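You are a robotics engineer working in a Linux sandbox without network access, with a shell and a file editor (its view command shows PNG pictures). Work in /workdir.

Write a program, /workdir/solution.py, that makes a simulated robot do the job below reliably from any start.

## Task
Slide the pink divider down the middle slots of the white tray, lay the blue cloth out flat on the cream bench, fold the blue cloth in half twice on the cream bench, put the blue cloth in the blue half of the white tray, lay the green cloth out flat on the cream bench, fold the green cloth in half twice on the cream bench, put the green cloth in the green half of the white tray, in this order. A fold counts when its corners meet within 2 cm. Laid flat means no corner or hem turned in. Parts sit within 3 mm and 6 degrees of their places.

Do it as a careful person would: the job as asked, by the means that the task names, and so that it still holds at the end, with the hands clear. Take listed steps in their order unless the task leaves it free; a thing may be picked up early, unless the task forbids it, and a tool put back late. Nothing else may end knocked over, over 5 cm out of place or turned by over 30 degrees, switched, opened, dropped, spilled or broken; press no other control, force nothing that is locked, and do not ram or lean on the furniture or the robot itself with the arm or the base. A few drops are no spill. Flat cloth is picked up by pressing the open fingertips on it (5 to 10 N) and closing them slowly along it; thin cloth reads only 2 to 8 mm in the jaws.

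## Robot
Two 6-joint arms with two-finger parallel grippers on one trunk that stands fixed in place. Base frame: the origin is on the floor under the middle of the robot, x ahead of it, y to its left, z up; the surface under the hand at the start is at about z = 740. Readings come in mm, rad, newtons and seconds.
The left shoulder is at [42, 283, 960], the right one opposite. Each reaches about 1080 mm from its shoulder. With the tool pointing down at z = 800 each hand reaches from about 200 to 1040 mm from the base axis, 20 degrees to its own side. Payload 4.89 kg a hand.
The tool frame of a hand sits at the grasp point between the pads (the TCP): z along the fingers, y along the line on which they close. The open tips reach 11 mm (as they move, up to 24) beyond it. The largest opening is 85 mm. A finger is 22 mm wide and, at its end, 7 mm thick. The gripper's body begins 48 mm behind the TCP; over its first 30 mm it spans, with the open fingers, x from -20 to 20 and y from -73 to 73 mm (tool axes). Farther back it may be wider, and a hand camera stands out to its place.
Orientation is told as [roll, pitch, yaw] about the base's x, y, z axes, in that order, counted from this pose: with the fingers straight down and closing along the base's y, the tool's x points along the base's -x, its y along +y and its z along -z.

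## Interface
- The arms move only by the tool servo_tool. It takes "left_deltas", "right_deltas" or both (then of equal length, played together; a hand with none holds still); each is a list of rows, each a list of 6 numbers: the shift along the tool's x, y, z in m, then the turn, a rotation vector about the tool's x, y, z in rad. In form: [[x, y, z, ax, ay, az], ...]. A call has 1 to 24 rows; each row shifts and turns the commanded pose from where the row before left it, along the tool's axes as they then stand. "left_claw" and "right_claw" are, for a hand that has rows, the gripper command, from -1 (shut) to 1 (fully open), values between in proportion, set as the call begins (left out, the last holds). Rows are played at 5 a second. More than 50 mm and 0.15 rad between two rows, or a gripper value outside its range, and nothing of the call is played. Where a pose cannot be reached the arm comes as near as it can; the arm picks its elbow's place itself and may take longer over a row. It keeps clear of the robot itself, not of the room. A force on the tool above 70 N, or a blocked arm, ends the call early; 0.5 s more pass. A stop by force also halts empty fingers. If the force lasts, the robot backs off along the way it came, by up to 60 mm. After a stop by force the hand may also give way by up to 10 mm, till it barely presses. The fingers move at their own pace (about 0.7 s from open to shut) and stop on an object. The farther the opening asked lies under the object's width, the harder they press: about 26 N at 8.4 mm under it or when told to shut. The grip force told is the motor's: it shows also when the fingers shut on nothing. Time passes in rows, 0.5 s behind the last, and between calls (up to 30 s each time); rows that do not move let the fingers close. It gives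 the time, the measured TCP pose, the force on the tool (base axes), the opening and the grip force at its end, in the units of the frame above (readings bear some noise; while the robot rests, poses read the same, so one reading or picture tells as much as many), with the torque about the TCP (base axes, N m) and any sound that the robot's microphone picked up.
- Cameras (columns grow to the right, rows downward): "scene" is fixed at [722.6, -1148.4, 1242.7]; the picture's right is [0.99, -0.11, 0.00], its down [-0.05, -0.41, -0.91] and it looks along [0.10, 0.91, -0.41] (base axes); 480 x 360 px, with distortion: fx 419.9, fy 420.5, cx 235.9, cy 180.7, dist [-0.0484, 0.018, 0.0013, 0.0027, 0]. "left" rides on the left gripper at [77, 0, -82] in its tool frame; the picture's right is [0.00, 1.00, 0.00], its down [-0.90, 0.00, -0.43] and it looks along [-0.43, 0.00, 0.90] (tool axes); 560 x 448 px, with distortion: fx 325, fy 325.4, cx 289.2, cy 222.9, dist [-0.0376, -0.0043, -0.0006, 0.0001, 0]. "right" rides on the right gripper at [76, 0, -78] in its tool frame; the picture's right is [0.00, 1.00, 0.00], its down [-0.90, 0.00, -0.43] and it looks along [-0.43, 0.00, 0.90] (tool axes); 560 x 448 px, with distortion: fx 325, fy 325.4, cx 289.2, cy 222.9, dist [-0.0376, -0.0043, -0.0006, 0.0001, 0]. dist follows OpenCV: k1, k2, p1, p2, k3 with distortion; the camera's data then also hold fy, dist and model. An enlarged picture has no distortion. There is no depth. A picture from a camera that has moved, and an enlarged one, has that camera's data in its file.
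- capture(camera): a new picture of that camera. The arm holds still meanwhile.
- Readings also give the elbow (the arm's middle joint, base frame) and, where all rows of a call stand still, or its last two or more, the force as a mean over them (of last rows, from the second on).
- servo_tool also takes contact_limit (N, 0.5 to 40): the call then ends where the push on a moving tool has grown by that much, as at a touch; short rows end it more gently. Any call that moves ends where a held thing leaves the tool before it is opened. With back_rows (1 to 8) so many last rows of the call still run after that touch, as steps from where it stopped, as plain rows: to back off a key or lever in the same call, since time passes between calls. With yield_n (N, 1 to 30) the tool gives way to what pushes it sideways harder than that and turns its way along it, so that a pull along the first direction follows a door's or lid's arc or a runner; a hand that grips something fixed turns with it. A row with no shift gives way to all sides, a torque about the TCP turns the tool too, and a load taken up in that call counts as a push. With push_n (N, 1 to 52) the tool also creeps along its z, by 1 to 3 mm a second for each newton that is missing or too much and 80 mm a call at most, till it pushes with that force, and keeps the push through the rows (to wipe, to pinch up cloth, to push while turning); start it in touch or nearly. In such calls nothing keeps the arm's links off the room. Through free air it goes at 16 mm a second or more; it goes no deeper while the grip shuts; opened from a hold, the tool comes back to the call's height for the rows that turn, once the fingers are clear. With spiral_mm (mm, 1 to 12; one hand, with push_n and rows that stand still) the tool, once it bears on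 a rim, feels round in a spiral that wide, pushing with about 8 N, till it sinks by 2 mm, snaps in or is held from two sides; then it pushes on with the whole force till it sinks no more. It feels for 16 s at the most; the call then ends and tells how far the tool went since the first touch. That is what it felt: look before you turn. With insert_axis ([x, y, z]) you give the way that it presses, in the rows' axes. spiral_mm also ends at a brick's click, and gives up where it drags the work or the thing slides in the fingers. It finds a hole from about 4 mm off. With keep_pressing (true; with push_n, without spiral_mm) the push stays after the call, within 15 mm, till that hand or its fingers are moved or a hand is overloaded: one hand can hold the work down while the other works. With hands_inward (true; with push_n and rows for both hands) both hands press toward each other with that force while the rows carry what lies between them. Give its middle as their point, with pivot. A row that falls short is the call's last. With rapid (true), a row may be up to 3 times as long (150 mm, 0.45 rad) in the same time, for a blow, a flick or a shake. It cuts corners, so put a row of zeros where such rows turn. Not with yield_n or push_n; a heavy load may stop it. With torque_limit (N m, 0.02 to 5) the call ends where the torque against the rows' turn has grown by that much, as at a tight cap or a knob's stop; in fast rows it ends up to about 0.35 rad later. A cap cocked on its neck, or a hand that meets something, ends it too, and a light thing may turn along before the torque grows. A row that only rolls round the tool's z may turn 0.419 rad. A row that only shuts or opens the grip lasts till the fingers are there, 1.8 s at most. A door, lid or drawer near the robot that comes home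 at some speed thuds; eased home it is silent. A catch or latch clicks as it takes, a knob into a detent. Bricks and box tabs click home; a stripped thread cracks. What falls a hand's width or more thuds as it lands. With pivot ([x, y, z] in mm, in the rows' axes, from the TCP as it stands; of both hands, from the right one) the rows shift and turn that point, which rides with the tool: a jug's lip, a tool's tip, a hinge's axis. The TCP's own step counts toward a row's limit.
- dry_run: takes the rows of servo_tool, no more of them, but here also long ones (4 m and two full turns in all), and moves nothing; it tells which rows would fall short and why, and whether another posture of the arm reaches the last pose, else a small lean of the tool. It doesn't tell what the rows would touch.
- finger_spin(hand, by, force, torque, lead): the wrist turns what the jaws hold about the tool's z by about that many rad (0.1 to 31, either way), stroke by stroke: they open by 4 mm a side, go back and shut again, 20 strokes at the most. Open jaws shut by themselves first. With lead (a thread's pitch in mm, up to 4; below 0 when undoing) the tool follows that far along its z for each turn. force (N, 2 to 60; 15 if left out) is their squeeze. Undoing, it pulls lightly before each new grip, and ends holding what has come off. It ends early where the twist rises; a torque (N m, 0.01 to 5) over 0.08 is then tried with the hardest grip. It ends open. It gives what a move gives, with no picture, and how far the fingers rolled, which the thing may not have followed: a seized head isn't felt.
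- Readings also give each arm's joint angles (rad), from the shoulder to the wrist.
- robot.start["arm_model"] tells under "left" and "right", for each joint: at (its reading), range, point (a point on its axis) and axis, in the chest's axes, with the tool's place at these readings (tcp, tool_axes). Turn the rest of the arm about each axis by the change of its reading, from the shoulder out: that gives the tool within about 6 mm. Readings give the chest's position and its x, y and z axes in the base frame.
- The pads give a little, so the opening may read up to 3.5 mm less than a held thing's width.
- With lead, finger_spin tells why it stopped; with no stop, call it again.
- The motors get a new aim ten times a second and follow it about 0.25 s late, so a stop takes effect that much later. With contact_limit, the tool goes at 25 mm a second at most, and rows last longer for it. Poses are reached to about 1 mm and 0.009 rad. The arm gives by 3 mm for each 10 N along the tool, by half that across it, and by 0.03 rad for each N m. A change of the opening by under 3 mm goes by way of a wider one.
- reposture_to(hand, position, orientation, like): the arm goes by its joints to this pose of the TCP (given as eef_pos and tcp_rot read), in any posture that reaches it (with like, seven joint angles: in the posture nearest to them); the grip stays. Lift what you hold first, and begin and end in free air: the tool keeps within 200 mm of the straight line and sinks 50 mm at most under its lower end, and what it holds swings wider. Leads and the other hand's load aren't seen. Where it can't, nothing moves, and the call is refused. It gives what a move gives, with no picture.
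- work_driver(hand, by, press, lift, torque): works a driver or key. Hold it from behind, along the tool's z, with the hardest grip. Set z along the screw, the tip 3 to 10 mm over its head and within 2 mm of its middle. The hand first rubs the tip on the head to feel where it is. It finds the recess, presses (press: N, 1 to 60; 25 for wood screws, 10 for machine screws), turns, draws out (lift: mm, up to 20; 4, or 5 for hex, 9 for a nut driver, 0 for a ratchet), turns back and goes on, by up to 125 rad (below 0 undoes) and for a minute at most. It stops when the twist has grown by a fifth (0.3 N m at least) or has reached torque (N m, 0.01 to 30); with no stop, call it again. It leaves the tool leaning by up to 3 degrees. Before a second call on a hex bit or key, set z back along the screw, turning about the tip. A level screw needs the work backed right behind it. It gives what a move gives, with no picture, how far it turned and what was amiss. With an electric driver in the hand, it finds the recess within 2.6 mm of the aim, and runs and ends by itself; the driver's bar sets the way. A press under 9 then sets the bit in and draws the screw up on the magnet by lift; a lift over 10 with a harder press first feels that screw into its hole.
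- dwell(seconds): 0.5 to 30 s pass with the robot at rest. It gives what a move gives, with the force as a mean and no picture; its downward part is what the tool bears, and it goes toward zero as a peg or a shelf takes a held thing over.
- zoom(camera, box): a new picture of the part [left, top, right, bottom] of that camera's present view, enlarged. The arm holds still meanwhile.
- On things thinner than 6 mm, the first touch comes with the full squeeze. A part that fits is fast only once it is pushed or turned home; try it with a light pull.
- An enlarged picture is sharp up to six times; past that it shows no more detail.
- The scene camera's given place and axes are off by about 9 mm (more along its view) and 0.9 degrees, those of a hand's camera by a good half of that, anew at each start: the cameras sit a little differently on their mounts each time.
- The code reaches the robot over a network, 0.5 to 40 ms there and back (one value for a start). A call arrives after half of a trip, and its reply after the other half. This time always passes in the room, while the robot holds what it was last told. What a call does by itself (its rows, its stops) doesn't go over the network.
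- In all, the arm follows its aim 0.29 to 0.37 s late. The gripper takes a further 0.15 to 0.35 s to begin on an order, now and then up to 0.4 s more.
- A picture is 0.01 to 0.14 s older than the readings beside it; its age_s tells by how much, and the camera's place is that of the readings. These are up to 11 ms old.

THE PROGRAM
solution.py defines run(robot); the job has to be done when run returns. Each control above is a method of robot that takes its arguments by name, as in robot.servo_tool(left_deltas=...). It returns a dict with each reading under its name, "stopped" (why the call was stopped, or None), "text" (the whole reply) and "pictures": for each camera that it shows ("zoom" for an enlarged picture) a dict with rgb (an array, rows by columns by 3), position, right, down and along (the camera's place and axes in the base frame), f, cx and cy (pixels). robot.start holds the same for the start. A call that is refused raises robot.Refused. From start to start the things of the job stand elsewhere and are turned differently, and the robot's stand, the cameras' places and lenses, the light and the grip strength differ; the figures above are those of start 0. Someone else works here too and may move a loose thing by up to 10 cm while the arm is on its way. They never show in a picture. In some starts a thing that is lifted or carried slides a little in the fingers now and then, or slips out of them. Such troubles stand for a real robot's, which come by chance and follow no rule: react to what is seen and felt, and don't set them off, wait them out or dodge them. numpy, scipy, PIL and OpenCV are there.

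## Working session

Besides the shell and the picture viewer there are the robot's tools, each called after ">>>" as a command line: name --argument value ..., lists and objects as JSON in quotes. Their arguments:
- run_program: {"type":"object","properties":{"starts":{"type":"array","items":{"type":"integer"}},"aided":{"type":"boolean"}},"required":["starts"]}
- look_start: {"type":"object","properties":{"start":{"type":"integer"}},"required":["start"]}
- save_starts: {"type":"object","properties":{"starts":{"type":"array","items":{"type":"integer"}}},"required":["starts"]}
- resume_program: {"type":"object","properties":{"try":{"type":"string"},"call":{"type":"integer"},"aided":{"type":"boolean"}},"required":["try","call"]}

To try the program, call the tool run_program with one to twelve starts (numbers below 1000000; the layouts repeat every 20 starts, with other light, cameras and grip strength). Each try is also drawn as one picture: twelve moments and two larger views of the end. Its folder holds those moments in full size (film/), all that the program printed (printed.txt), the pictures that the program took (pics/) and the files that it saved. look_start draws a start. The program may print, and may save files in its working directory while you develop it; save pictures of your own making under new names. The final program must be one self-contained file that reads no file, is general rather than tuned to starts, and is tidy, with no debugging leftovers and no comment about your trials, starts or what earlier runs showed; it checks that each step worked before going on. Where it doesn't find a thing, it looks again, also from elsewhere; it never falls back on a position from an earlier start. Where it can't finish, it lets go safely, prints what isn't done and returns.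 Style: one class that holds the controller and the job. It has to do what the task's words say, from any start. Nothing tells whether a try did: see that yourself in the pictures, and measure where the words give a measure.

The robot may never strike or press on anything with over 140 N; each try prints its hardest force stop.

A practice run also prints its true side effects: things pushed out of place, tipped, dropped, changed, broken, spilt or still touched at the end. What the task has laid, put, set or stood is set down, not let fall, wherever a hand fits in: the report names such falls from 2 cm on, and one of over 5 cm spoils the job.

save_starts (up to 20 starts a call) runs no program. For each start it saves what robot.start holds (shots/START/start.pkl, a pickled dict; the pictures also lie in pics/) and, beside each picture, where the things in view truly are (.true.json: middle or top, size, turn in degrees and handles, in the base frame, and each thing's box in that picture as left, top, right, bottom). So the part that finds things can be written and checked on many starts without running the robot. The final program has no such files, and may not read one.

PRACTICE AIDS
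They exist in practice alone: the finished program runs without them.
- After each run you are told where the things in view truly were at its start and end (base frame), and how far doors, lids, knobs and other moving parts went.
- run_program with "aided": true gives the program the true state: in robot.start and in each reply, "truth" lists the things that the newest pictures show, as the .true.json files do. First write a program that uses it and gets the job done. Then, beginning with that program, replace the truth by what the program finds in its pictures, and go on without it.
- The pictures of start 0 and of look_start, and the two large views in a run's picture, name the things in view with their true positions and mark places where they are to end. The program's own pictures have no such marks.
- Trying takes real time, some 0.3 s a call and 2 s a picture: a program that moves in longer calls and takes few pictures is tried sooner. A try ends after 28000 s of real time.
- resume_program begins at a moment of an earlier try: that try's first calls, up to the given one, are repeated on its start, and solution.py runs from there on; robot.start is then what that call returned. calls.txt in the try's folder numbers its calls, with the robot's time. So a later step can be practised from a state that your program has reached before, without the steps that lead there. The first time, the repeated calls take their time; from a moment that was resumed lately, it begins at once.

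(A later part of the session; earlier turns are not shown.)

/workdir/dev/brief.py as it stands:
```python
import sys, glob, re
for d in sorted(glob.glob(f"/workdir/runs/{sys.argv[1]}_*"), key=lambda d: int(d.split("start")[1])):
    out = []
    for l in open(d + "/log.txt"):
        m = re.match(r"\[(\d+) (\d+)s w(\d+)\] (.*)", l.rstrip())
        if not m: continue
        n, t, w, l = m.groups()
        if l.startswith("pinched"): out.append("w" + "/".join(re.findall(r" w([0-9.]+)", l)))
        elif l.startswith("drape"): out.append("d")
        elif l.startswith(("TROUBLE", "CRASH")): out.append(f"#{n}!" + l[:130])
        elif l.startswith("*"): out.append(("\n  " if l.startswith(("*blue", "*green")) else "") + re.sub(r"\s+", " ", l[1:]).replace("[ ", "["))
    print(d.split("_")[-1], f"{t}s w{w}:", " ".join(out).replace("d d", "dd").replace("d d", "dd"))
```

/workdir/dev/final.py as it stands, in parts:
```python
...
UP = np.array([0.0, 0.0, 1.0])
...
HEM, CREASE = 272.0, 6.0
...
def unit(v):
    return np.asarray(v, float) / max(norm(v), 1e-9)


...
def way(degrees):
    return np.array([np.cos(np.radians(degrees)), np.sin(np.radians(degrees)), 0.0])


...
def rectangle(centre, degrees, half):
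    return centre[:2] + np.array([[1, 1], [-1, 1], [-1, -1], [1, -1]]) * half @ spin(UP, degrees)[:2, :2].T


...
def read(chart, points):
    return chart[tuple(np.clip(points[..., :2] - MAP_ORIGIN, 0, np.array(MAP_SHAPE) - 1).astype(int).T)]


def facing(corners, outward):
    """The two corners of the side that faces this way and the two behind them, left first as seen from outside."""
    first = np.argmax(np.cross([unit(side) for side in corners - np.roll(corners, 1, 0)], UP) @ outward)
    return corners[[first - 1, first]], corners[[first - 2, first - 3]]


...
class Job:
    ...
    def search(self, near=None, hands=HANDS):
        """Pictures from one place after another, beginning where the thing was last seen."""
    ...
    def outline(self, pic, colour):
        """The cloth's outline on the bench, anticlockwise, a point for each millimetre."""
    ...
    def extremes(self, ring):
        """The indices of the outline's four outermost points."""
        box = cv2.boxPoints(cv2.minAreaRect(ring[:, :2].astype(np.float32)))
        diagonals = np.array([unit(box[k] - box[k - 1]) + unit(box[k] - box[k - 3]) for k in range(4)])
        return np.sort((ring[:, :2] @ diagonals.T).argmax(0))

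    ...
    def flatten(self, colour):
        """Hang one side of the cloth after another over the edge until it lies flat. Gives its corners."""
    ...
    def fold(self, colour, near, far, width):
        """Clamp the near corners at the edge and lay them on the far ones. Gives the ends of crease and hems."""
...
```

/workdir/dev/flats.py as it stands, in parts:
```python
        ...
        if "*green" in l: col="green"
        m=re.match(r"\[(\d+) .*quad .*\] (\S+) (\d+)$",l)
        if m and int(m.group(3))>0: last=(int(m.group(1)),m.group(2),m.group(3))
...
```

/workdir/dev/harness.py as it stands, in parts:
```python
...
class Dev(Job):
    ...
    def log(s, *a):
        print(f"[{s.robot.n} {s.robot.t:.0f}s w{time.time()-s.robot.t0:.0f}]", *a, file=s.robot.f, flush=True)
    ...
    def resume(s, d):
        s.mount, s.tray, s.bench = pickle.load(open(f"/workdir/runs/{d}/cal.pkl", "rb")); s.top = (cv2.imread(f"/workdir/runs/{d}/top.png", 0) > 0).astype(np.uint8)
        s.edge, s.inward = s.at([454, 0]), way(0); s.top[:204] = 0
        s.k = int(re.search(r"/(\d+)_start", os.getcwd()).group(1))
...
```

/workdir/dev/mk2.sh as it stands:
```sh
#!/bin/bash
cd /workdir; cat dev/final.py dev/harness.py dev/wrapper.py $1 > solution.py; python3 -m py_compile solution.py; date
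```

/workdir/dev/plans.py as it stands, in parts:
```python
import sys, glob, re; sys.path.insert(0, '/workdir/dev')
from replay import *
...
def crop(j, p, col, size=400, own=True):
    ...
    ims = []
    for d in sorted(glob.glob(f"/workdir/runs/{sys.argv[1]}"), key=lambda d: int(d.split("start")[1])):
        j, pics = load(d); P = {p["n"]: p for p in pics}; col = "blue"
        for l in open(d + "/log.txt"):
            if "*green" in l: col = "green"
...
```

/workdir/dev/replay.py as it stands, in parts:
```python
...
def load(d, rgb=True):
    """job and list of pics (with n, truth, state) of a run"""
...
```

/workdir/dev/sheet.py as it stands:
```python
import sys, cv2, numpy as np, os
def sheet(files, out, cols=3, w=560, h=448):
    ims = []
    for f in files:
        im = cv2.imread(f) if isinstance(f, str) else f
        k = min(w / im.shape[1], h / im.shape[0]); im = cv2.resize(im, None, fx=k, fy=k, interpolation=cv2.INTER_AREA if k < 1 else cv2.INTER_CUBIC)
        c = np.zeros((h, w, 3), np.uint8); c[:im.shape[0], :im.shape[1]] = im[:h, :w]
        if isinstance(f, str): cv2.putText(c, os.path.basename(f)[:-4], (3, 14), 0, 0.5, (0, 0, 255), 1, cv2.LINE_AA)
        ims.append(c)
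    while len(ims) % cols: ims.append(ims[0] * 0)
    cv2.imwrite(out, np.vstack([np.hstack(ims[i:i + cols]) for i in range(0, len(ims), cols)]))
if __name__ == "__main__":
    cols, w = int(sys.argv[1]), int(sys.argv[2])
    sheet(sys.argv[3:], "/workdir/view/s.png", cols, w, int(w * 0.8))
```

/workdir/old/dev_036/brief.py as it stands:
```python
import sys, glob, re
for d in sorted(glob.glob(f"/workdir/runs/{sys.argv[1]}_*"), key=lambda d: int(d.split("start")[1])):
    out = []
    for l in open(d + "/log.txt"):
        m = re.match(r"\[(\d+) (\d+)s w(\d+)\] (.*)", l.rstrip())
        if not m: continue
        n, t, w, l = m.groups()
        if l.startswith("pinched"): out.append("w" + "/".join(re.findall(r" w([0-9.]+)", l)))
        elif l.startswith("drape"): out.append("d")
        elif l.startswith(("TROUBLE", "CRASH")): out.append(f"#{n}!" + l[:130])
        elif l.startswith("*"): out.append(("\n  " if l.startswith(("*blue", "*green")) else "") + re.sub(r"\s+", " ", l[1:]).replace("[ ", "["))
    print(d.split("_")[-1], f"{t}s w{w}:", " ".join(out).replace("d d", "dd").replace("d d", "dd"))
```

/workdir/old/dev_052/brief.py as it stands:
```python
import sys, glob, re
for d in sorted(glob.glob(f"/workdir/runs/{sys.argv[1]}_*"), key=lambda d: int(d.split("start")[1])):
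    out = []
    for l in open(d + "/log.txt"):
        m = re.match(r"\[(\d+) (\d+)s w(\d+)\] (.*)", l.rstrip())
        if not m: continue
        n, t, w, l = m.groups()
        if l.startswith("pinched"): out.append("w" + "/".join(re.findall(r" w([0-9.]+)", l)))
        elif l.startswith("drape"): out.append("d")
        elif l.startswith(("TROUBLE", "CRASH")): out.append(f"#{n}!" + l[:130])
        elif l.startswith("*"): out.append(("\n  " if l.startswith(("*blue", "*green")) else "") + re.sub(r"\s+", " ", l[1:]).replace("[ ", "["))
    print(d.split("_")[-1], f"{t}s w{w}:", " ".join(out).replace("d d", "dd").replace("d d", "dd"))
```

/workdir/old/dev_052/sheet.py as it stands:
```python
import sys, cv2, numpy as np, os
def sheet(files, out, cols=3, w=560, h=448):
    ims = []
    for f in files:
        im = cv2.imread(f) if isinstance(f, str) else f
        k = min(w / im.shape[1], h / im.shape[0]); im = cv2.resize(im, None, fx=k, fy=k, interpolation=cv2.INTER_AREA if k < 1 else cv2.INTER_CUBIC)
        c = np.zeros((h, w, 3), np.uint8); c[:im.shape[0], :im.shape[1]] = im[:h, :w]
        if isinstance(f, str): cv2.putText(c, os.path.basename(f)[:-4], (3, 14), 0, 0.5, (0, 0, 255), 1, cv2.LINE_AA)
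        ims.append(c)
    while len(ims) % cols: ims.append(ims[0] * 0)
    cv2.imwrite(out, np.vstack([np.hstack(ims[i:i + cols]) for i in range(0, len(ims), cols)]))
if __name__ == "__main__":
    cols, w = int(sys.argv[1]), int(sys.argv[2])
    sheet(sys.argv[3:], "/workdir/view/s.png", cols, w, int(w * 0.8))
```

View /workdir/view/s.png

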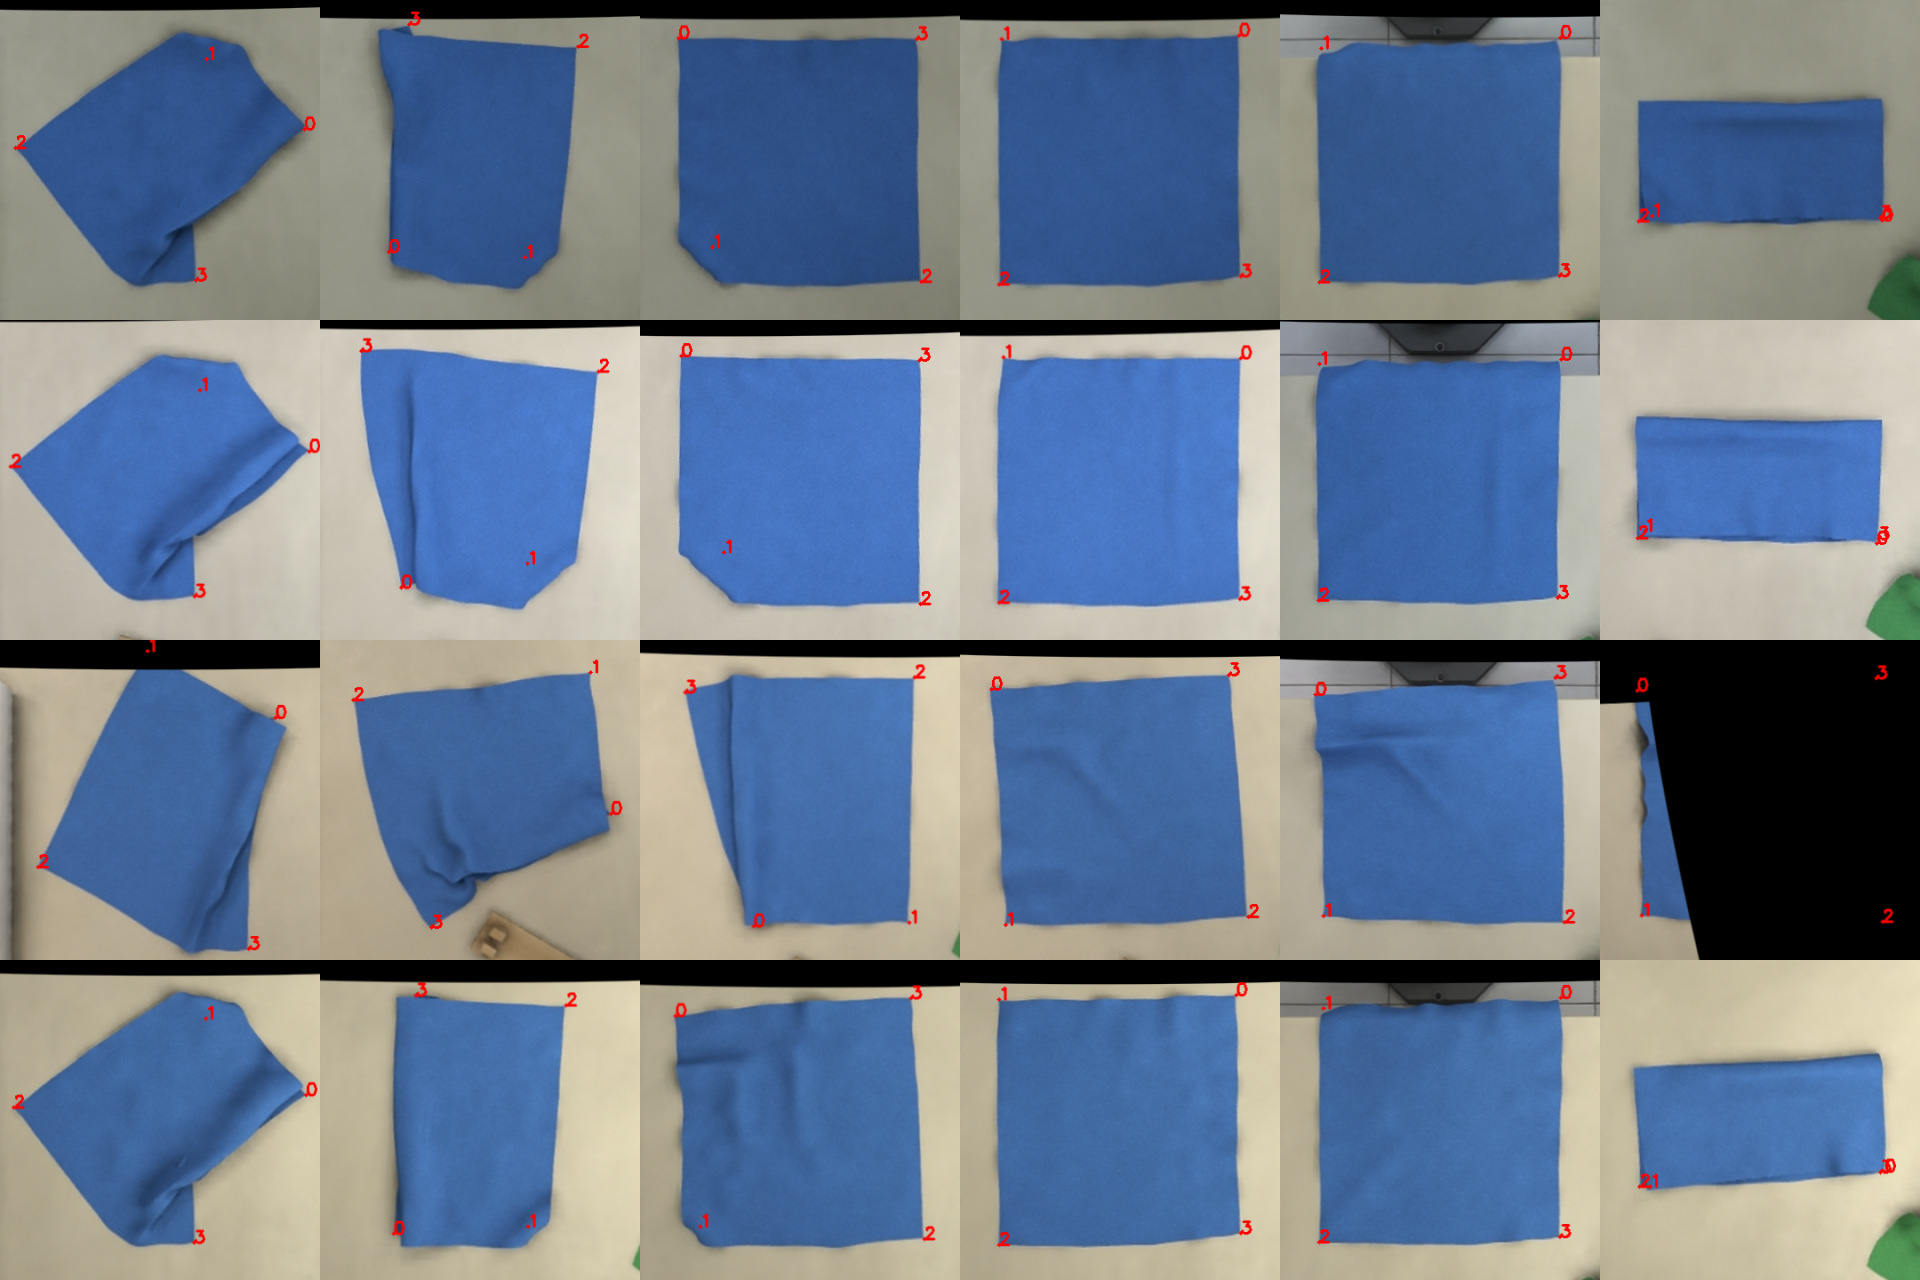

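```bash
cd /workdir/dev; cat > seq.py <<'E'
import sys, glob, re; sys.path.insert(0, '/workdir/dev')
from replay import *
from sheet import sheet
from plans import crop
ims=[]; n=int(sys.argv[1])
for a in sys.argv[2:]:
    r,want=a.split(":"); d="/workdir/runs/"+r; j,pics=load(d); P={p["n"]:p for p in pics}; row=[]; col="blue"
    for l in open(d+"/log.txt"):
        if "*green" in l: col="green"
        m=re.match(r"\[(\d+) .*quad .*\] (\S+) (\d+)$",l.rstrip())
        if m and int(m.group(1)) in P and col==want and int(m.group(3))>0:
            im=crop(j,P[int(m.group(1))],col,400); cv2.putText(im,f"{r[-3:]} {m.group(2)} {m.group(3)}",(3,392),0,1.1,(0,255,255),2); row.append(im)
    row=row[1:]
    while len(row)%n: row.append(row[0]*0)
    ims+=row
sheet(ims,"/workdir/view/s.png",n,1900//n,1900//n)
E
python3 seq.py 8 053_start221:green 053_start222:green 052_start200:green 052_start210:green
```

```text
(no output)
```

View /workdir/view/s.png

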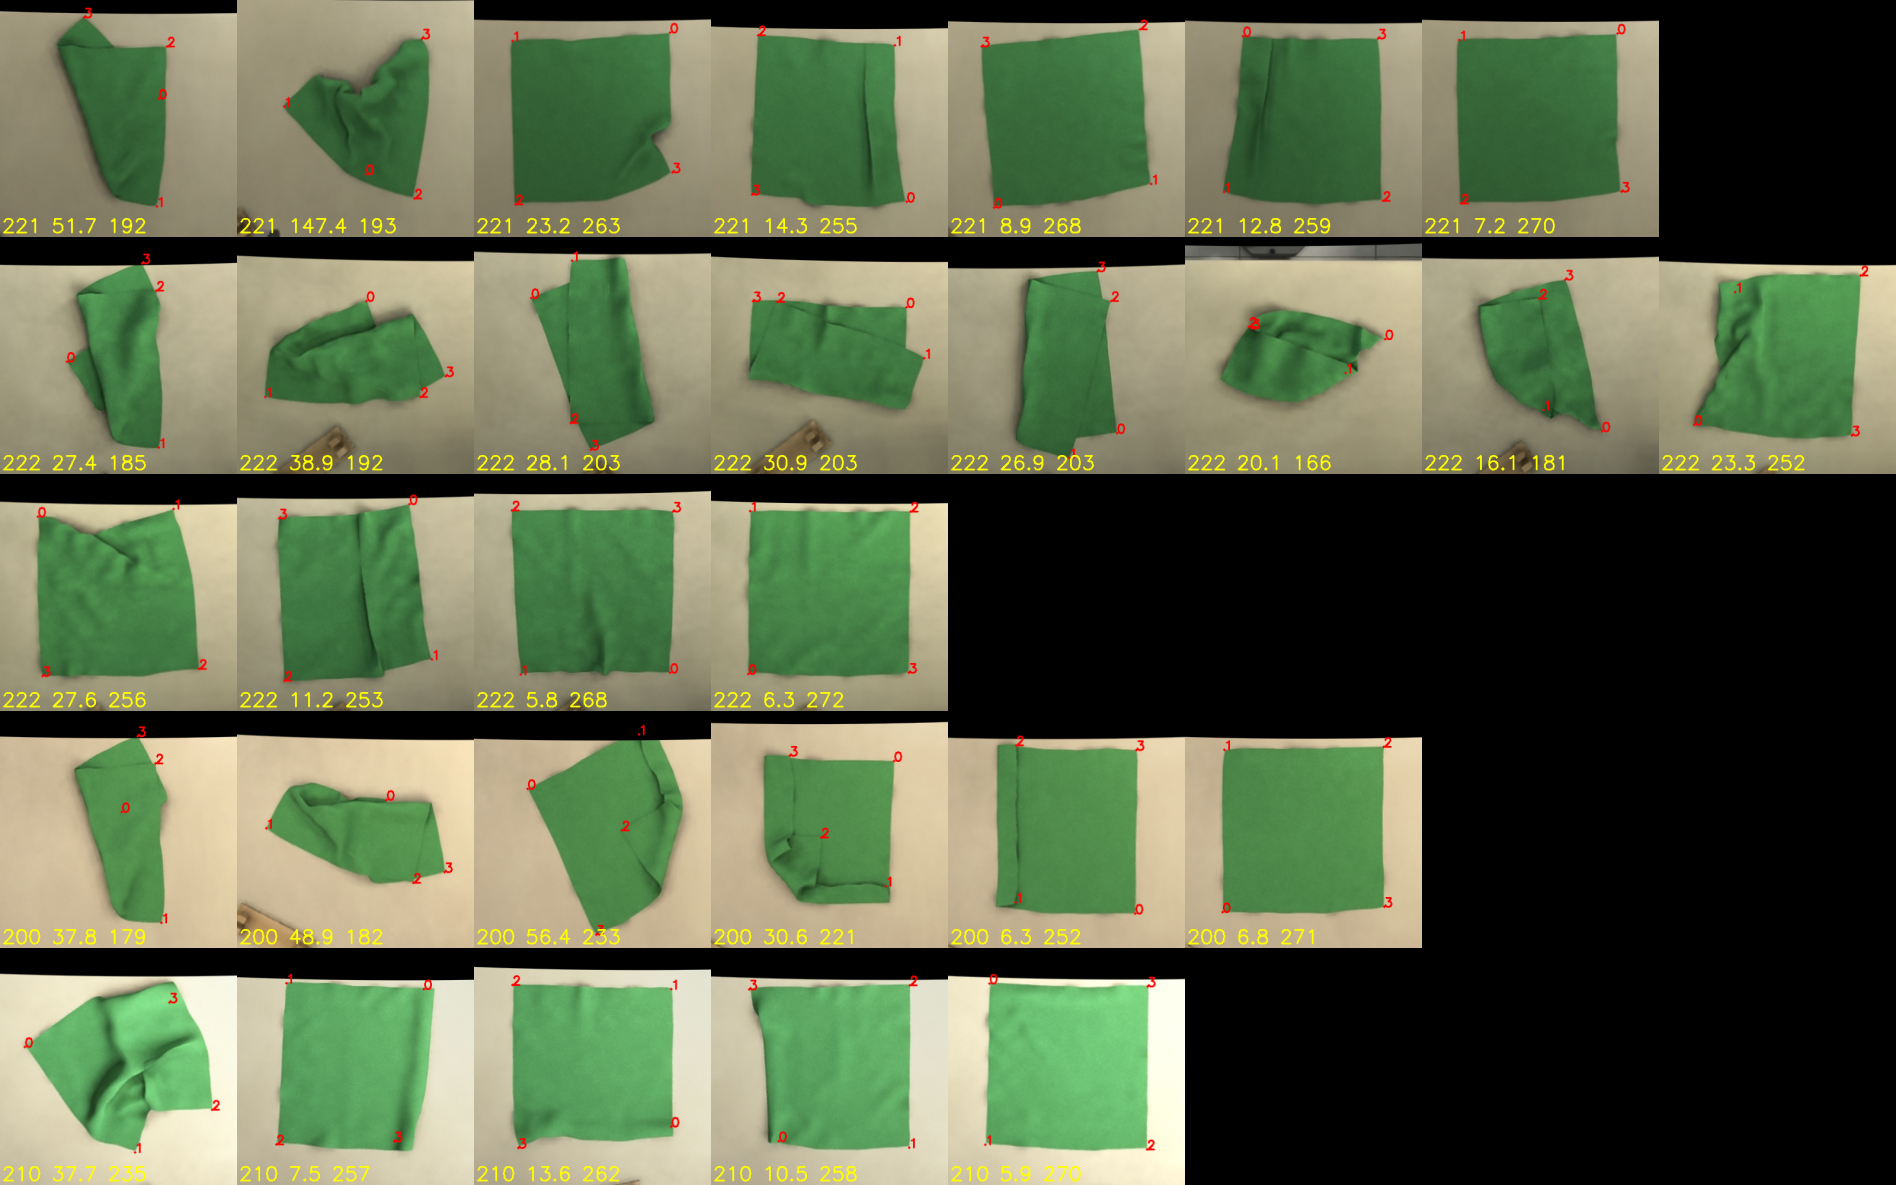

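```bash
cd /workdir/dev; cat > g1.py <<'E'
def main(s):
    d = f"053_start{s.no}" if s.no > 211 else f"052_start{s.no}"
    s.resume(d)
    m = re.search(r"edge \[(.*?)\] \[(.*?)\]", open(f"/workdir/runs/{d}/log.txt").read()); s.edge = np.array(m.group(1).split(), float); s.inward = unit(s.edge * [1, 1, 0])
    s.things["green"] = rectangle(np.array([812, 244]), 0, np.array([85, 125])); s.things["blue"] = rectangle(np.array([635, -68]), 0, 136)
    if s.k == 55:
        for _ in range(4): s.state = s.robot.dwell(seconds=30)
    near, far = facing(s.flatten("blue"), -s.inward if s.k == 55 else np.cross(UP, s.inward))
    crease, hems = s.fold("blue", near, far, HEM)
    if s.k != 55: s.fold("blue", *np.stack([hems, crease], 1), HEM / 2)
E
./mk2.sh dev/g1.py
```

```text
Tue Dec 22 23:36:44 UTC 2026
```

>>> resume_program --try "053_start223" --call 145 --aided true

```text
start 223: the program ran to its end; ended at 247 s after 20 calls; force stops 0; side effects: none; picture: runs/054_start223/film.png
truly, at the start (base frame, mm): pink divider middle [910.0, -86.0, 769.0], turned -82.0 degrees; blue cloth middle [591.0, 192.0, 758.0], its own corners [[541.0, 290.0, 742.0], [538.0, 196.0, 741.0], [584.0, 94.0, 741.0], [669.0, 233.0, 742.0]], 31% lying open; cream bench top [768.0, -76.0, 740.0], turned -90.0 degrees; blue half of the white tray top [582.0, -386.0, 743.0], turned -90.0 degrees; green cloth middle [808.0, 245.0, 755.0], its own corners [[793.0, 214.0, 745.0], [809.0, 119.0, 741.0], [855.0, 172.0, 741.0], [855.0, 357.0, 741.0]], 37% lying open; green half of the white tray top [774.0, -386.0, 743.0], turned -90.0 degrees; white cloth tray middle [678.0, -386.0, 758.0], turned -90.0 degrees; orange club t-shirt middle [671.0, 648.0, 785.0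], its own corners (two of the hem, then the upper outer ends) [[630.0, 577.0, 742.0], [656.0, 616.0, 741.0], [789.0, 590.0, 745.0], [702.0, 583.0, 744.0]], the middle of its top edge [697.0, 646.0, 841.0], 14% lying open
truly, at the end (base frame, mm): pink divider middle [678.0, -384.0, 769.0], turned -90.0 degrees; blue cloth middle [567.0, 1.0, 741.0], its own corners [[436.0, -136.0, 737.0], [679.0, -144.0, 741.0], [710.0, 131.0, 741.0], [437.0, 135.0, 734.0]], 95% lying open; cream bench top [768.0, -76.0, 740.0], turned -90.0 degrees; blue half of the white tray top [582.0, -385.0, 743.0], turned -90.0 degrees; green cloth middle [808.0, 245.0, 755.0], its own corners [[793.0, 214.0, 745.0], [809.0, 119.0, 741.0], [855.0, 172.0, 741.0], [855.0, 357.0, 741.0]], 37% lying open; green half of the white tray top [774.0, -384.0, 743.0], turned -90.0 degrees; white cloth tray middle [678.0, -384.0, 758.0], turned -90.0 degrees
```

>>> resume_program --try "053_start223" --call 145 --aided true

```text
start 223: the program ran to its end; ended at 380 s after 29 calls; force stops 0; side effects: none; picture: runs/055_start223/film.png
truly, at the start (base frame, mm): pink divider middle [910.0, -86.0, 769.0], turned -82.0 degrees; blue cloth middle [591.0, 192.0, 758.0], its own corners [[541.0, 290.0, 742.0], [538.0, 196.0, 741.0], [584.0, 94.0, 741.0], [669.0, 233.0, 742.0]], 31% lying open; cream bench top [768.0, -76.0, 740.0], turned -90.0 degrees; blue half of the white tray top [582.0, -386.0, 743.0], turned -90.0 degrees; green cloth middle [808.0, 245.0, 755.0], its own corners [[793.0, 214.0, 745.0], [809.0, 119.0, 741.0], [855.0, 172.0, 741.0], [855.0, 357.0, 741.0]], 37% lying open; green half of the white tray top [774.0, -386.0, 743.0], turned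 -90.0 degrees; white cloth tray middle [678.0, -386.0, 758.0], turned -90.0 degrees; orange club t-shirt middle [671.0, 648.0, 785.0], its own corners (two of the hem, then the upper outer ends) [[630.0, 577.0, 742.0], [656.0, 616.0, 741.0], [789.0, 590.0, 745.0], [702.0, 583.0, 744.0]], the middle of its top edge [697.0, 646.0, 841.0], 14% lying open
truly, at the end (base frame, mm): pink divider middle [678.0, -384.0, 769.0], turned -90.0 degrees; blue cloth middle [646.0, -2.0, 742.0], its own corners [[711.0, 134.0, 742.0], [705.0, -127.0, 765.0], [711.0, -139.0, 741.0], [705.0, 133.0, 741.0]], 53% lying open; cream bench top [768.0, -76.0, 740.0], turned -90.0 degrees; blue half of the white tray top [582.0, -385.0, 743.0], turned -90.0 degrees; green cloth middle [808.0, 245.0, 755.0], its own corners [[793.0, 214.0, 745.0], [809.0, 119.0, 741.0], [855.0, 172.0, 741.0], [855.0, 357.0, 741.0]], 37% lying open; green half of the white tray top [774.0, -384.0, 743.0], turned -90.0 degrees; orange club t-shirt middle [671.0, 648.0, 785.0], its own corners (two of the hem, then the upper outer ends) [[630.0, 577.0, 742.0], [656.0, 616.0, 741.0], [789.0, 590.0, 745.0], [702.0, 583.0, 744.0]], the middle of its top edge [697.0, 646.0, 841.0], 14% lying open
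```

```bash
cd /workdir/dev; for b in 054 055; do python3 brief.py $b; grep TRUE ../runs/${b}_*/log.txt | cut -c1-120; done; python3 plans.py '05[45]_*' look 6 300
```

```text
start223 247s w38: 
  blue open 0.99 #20!CRASH sides:1077 < sides:1342 < overhang:1099 < fold:1133 < main:1372 < run:1324 RuntimeError('the blue cloth does not lie neatly'
[2 221s w2]   TRUE look [[495, 66, 742], [499, -201, 741], [775, -204, 741], [766, 68, 741]] 0.99 748.0 [267.  276.  272
[11 236s w24]   TRUE look [[427, -135, 736], [679, -147, 741], [709, 127, 741], [438, 136, 734]] 0.97 756.0 [252.3 275.6
[20 247s w38]   TRUE look [[436, -136, 737], [679, -144, 741], [710, 131, 741], [437, 135, 734]] 0.95 758.0 [243.2 276.7
start223 380s w116: 
  blue open 0.99 w1.8/1.3 m1 [6 27]
[6 343s w63]   TRUE look [[495, 66, 742], [499, -201, 741], [775, -204, 741], [766, 68, 741]] 0.99 748.0 [267.  276.  27
[15 356s w77]   TRUE look [[433, 132, 730], [445, -136, 726], [708, -138, 741], [702, 132, 741]] 0.97 746.0 [268.3 263.4
[25 374s w108]   TRUE  [[698, 130, 773], [703, -134, 766], [711, -139, 741], [705, 133, 741]] 0.52 773.0 [264.1  26.7 27
[29 380s w116]   TRUE look [[711, 134, 742], [705, -127, 765], [711, -139, 741], [705, 133, 741]] 0.53 765.0 [262.1  27.
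```

View /workdir/view/s.png

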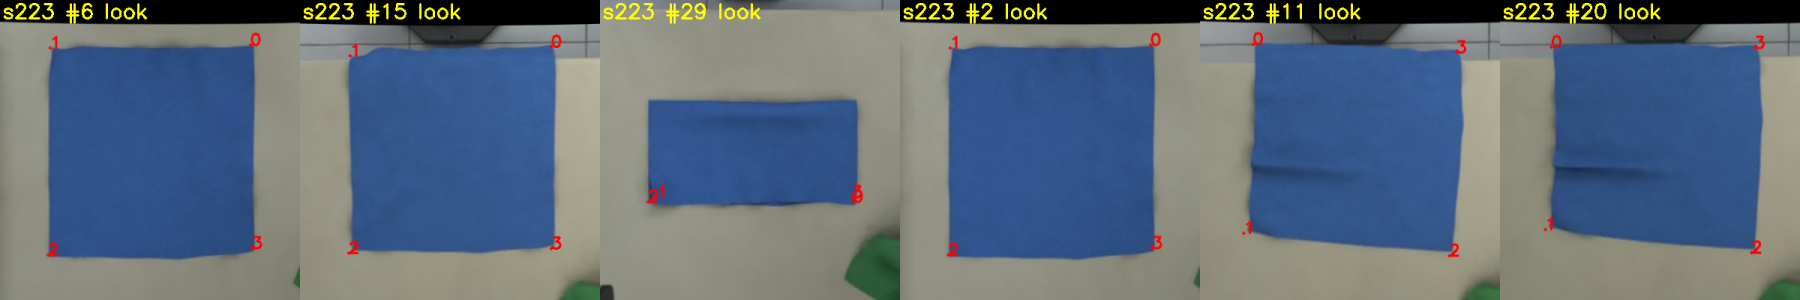

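```bash
cd /workdir/dev; ./mk2.sh >/dev/null; cat > droop.py <<'E'
import sys, glob, re; sys.path.insert(0, '/workdir/dev')
from replay import *
from multiprocessing import Pool
def one(d):
    try: j,pics=load(d)
    except Exception: return []
    P={p["n"]:p for p in pics}; col="blue"; out=[]; looks=[]; flat=None
    for l in open(d+"/log.txt"):
        if "*green" in l: col="green"
        m=re.match(r"\[(\d+) .*quad .*\] (\S+) (\d+)$",l.rstrip())
        if m:
            looks.append(int(m.group(1)))
            if int(m.group(3)): flat=looks[-1]
        if "*m1" in l:
            E=[]
            for n in (flat,looks[-2]):
                ring=j.outline(P[n],col); near,far=S.facing(ring[j.extremes(ring)],-S.way(0)); E.append(np.linalg.norm(near-far[::-1],axis=1))
            c0=np.array(P[looks[-2]]["truth"][col+" cloth"]["own_corners"]); c=np.array(P[looks[-1]]["truth"][col+" cloth"]["own_corners"])
            for k in (0,1):
                a=np.linalg.norm(c0-near[k],axis=1).argmin(); b=np.linalg.norm(c0-far[k],axis=1).argmin()
                out.append((E[0][k]-E[1][k],E[1][k],c[a,2]-740,np.linalg.norm(c[a]-c[b]),740-c0[a,2]))
    return out
if __name__=="__main__":
    R=np.array(sum(Pool(8).map(one,sorted(sum((glob.glob(f"/workdir/runs/{a}") for a in sys.argv[1:]),[]))),[])); np.save("/tmp/droop.npy",R)
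    np.set_printoptions(precision=2); print(len(R)); print(np.corrcoef(R.T))
    print(" ".join("%.0f/%.0f:z%.0f,%.0f"%tuple(r[:4]) for r in R[np.argsort(-R[:,0])] if r[0]>9 or r[3]>14))
E
python3 droop.py '036_*' '052_*' '053_*'; for r in 053_start215 052_start209; do awk '/\*green/{exit} /TRUE/{print}' ../runs/$r/log.txt | tail -4 | cut -c1-125; done
```

```text
148
[[ 1.   -0.34  0.45  0.36  0.91]
 [-0.34  1.   -0.52 -0.49 -0.45]
 [ 0.45 -0.52  1.    0.78  0.49]
 [ 0.36 -0.49  0.78  1.    0.37]
 [ 0.91 -0.45  0.49  0.37  1.  ]]
10/363:z24,28 10/369:z2,4 10/374:z11,12 10/363:z12,15 10/360:z16,21 9/363:z16,18 9/362:z15,18 9/372:z5,11 9/359:z18,18 8/363:z17,16 8/367:z25,22 7/367:z15,17 6/370:z16,16 5/368:z19,22 3/366:z4,15 2/375:z1,17 2/368:z16,18 1/371:z2,16
[193 290s w582]   TRUE look [[735, 61, 746], [725, 65, 744], [725, 64, 741], [726, 66, 746]] 0.27 763.0 [11.   3.2  5.5 10.3]
[203 311s w617]   TRUE look [[431, -67, 746], [442, -70, 745], [442, -70, 741], [441, -70, 746]] 0.27 762.0 [11.4  4.   5.1 1
[217 335s w686]   TRUE  [[523, -335, 787], [519, -339, 774], [523, -330, 764], [518, -338, 781]] 0.22 787.0 [14.2 14.  19.4  
[223 345s w703]   TRUE look [[525, -308, 750], [521, -317, 749], [535, -305, 745], [519, -319, 749]] 0.24 769.0 [ 9.9 18.9 21
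[209 308s w955]   TRUE look [[434, -71, 741], [432, -70, 738], [431, -71, 733], [438, -71, 743]] 0.26 774.0 [ 3.7  5.2 12.2  
[223 332s w1079]   TRUE  [[513, -338, 773], [515, -335, 773], [529, -322, 766], [512, -340, 770]] 0.23 775.0 [ 3.6 20.3 25.1 
[225 334s w1091]   TRUE pre [[511, -322, 747], [515, -318, 745], [519, -307, 745], [511, -329, 747]] 0.26 773.0 [ 6.  11.7 23
[232 345s w1114]   TRUE look [[511, -322, 747], [514, -318, 746], [519, -307, 745], [510, -329, 748]] 0.26 773.0 [ 5.1 12.1 2
```

```bash
cd /workdir/dev; python3 - <<'E'
import re,glob
for d in sorted(glob.glob("/workdir/runs/05[23]_*")):
    L=open(d+"/log.txt").read().split("\n"); z=None; o=[]
    for l in L:
        m=re.search(r"TRUE look .*\]\] (\S+) (\S+)",l)
        if m: z=(m.group(1)[2:],int(float(m.group(2))-740))
        m=re.search(r"\*m2 (\d+)",l)
        if m and int(m.group(1))<100: o.append(f"{z[1]}")
    print(d[-3:],*o,end=" | ")
E
python3 - <<'E'
import sys,re; sys.path.insert(0,'/workdir/dev')
from replay import *
from sheet import sheet
from plans import crop
ims=[]
for r,a,b in (("053_start215",193,223),("052_start209",199,232)):
    j,pics=load("/workdir/runs/"+r); P=[p for p in pics if a<=p["n"]<=b]; print([p["n"] for p in P])
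    ims+=[p["file"] for p in P]
sheet(ims,"/workdir/view/s.png",len(ims)//4+(len(ims)%4>0),400,320)
E
```

```text
200 34 30 21 27 | 201 28 33 27 32 | 202 24 30 22 26 | 203 23 24 15 19 | 204 16 17 15 17 | 205 37 33 21 22 | 206 35 38 28 30 | 207 24 30 17 19 | 208 18 19 22 22 | 209 34 33 42 42 | 210 32 37 21 24 | 211 26 29 25 37 | 212 19 24 18 20 | 213 14 19 28 32 | 214 16 22 24 26 | 215 23 29 14 18 | 216 17 18 28 33 | 217 13 20 20 24 | 218 16 18 15 27 | 219 33 38 18 18 | 220 19 21 13 20 | 221 27 29 14 16 | 222 29 37 16 16 | 223 30 27 15 17 | [193, 195, 203, 205, 207, 216, 221, 223]
[199, 201, 209, 211, 213, 222, 230, 232]
```

View /workdir/view/s.png

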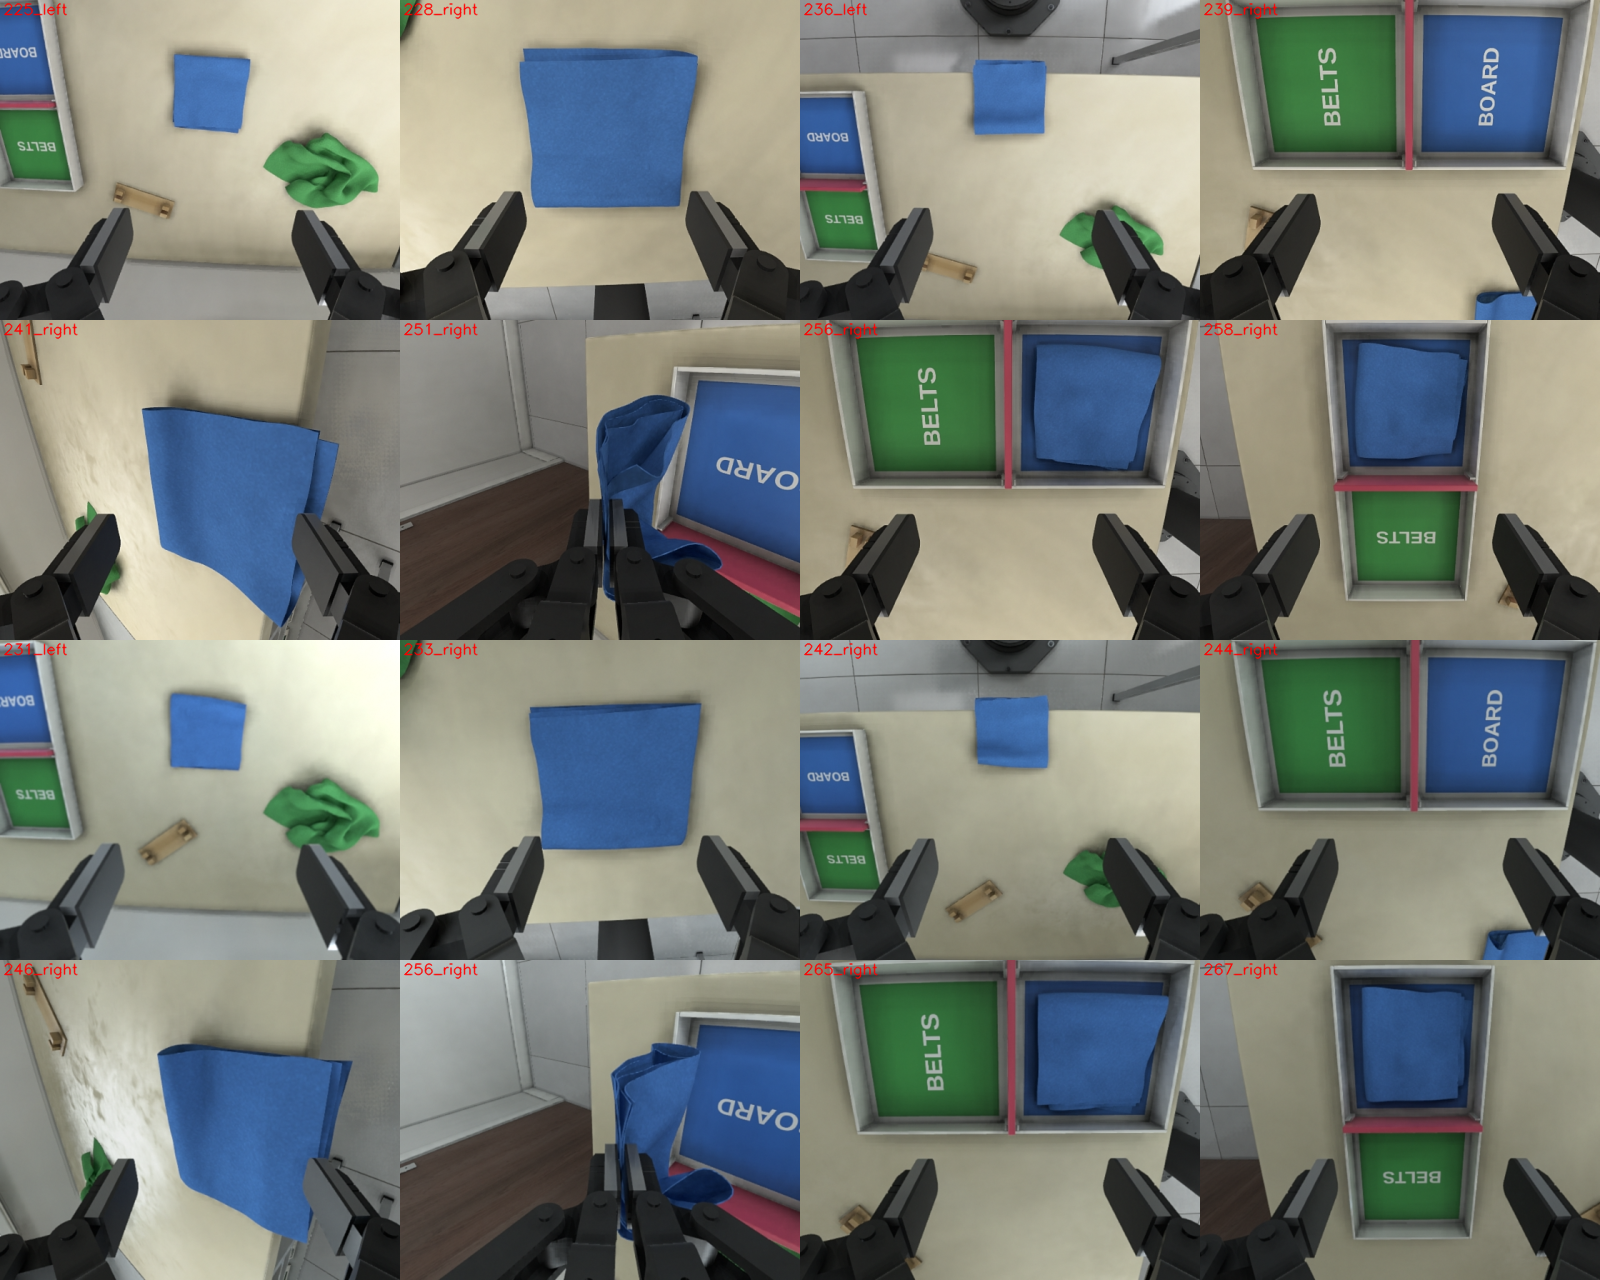

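```bash
cd /workdir/dev; for b in 033 034 035; do echo == $b; python3 brief.py $b | grep -E "^  " | sed -E 's/out \[[^]]*\] -?[0-9]+ //g; s/w[0-9./]+ //g; s/ in \[[^]]*\] \[[^]]*\]//g; s/m1 \[[^]]*\] //; s/TROUBLE.*/T/; s/ +d+ / /' | cut -c1-60 | tr '\n' '|' | sed 's/  */ /g'; echo; done; grep -n -A4 "def variant" ../old/*/harness.py | cut -c1-200 | grep -v "def " | head -12
```

```text
== 033

== 034

== 035
 blue 28 18 45 m2 10 m2 17 m2 26 m2 26 m2 11 | green 20 8 66 m2 6 m2 22 m2 61 m2 26 m2 12| blue 20 18 45 m2 22 m2 11 m2 16 m2 13 m2 18 | green 28 32 66 m2 7 m2 20 m2 50 m2 23 m2 12| blue 28 8 45 m2 6 m2 12 m2 15 m2 10 m2 15 | green 20 32 66 m2 8 m2 17 m2 44 m2 28 m2 18| blue 20 8 66 m2 10 m2 18 m2 63 m2 38 m2 25 | green 28 18 30 m2 22 m2 19 m2 22 m2 22 m2 17| blue 28 32 66 m2 9 m2 23 m2 82 m2 45 m2 17 | green 20 18 30 m2 10 m2 5 m2 5 m2 6 m2 10| blue 20 32 66 m2 10 m2 17 m2 73 m2 86 m2 90 | green 28 8 30 m2 10 m2 10 m2 7 m2 7 m2 15| blue 28 18 30 m2 8 m2 12 m2 13 m2 13 m2 12 | green 20 8 55 #182!CRASH move:227 < travel:258 < clamp:888| blue 20 18 30 m2 7 m2 6 m2 5 m2 6 m2 7 | green 28 32 55 m2 7 m2 15 m2 29 m2 34 m2 32| blue 28 8 30 m2 8 m2 11 m2 6 m2 7 m2 8 | green 20 32 55 m2 6 m2 23 m2 35 m2 35 m2 13| blue 20 8 55 m2 8 m2 28 m2 17 m2 35 m2 7 | green 28 18 45 m2 6 m2 15 m2 9 m2 17 m2 8| blue 28 32 55 m2 9 m2 20 m2 30 m2 25 m2 6 | green 20 18 45 m2 9 m2 13 m2 15 m2 14 m2 12| blue 20 32 55 m2 8 m2 18 m2 32 m2 42 m2 21 | green 28 8 45 m2 9 m2 13 m2 15 m2 17 m2 11|
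../old/dev_036/harness.py-54-        k = s.no + 2 * (colour == "green")
../old/dev_036/harness.py-55-        v = (22, 22, 3), ((22, 17)[s.no // 4 % 2], 18, 1), [(26, 45, 0, 0), (26, 36, 25, 0), (26, 45, 0, 40), (34, 48, 0, 55)][k % 4]
../old/dev_036/harness.py-56-        s.log("*" + colour, v[1][0], "V%d" % (k % 4)); return v
--
../old/dev_052/harness.py-54-        s.col = colour; s.log("*" + colour)
../old/dev_052/harness.py-56-        c = s.own(s.col)
../old/dev_052/harness.py-57-        if c is not None: s.log("*z%d" % (c[:, 2].max() - 740)); s.show(s.col, "pre")
```

```bash
cd /workdir/dev; python3 - <<'E'
import sys,re; sys.path.insert(0,'/workdir/dev')
from replay import *
from sheet import sheet
from plans import crop
ims=[]
for d in sorted(glob.glob("/workdir/runs/03[56]_*")):
    txt=open(d+"/log.txt").read(); P=None
    for m in re.finditer(r"\*(blue|green) ([^\n]*)\n(.*?)(?=\*green|\*blue|\Z)",txt,re.S):
        v=m.group(2).split()[-1]
        if v not in("30","V1") or "TROUBLE" in m.group(3) and "seen" not in m.group(3): continue
        ns=re.findall(r"\[(\d+) [^\n]*\*m2 (\d+)",m.group(3))
        if not ns: continue
        j,pics=load(d); p=[p for p in pics if p["n"]<=int(ns[-1][0])][-1]
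        im=cv2.resize(crop(j,p,m.group(1),210),(400,400)); cv2.putText(im,f"{m.group(2)}: {ns[-1][1]}",(3,392),0,1.2,(0,255,255),2); ims.append(im)
sheet(ims,"/workdir/view/s.png",7,220,220)
E
```

```text
(no output)
```

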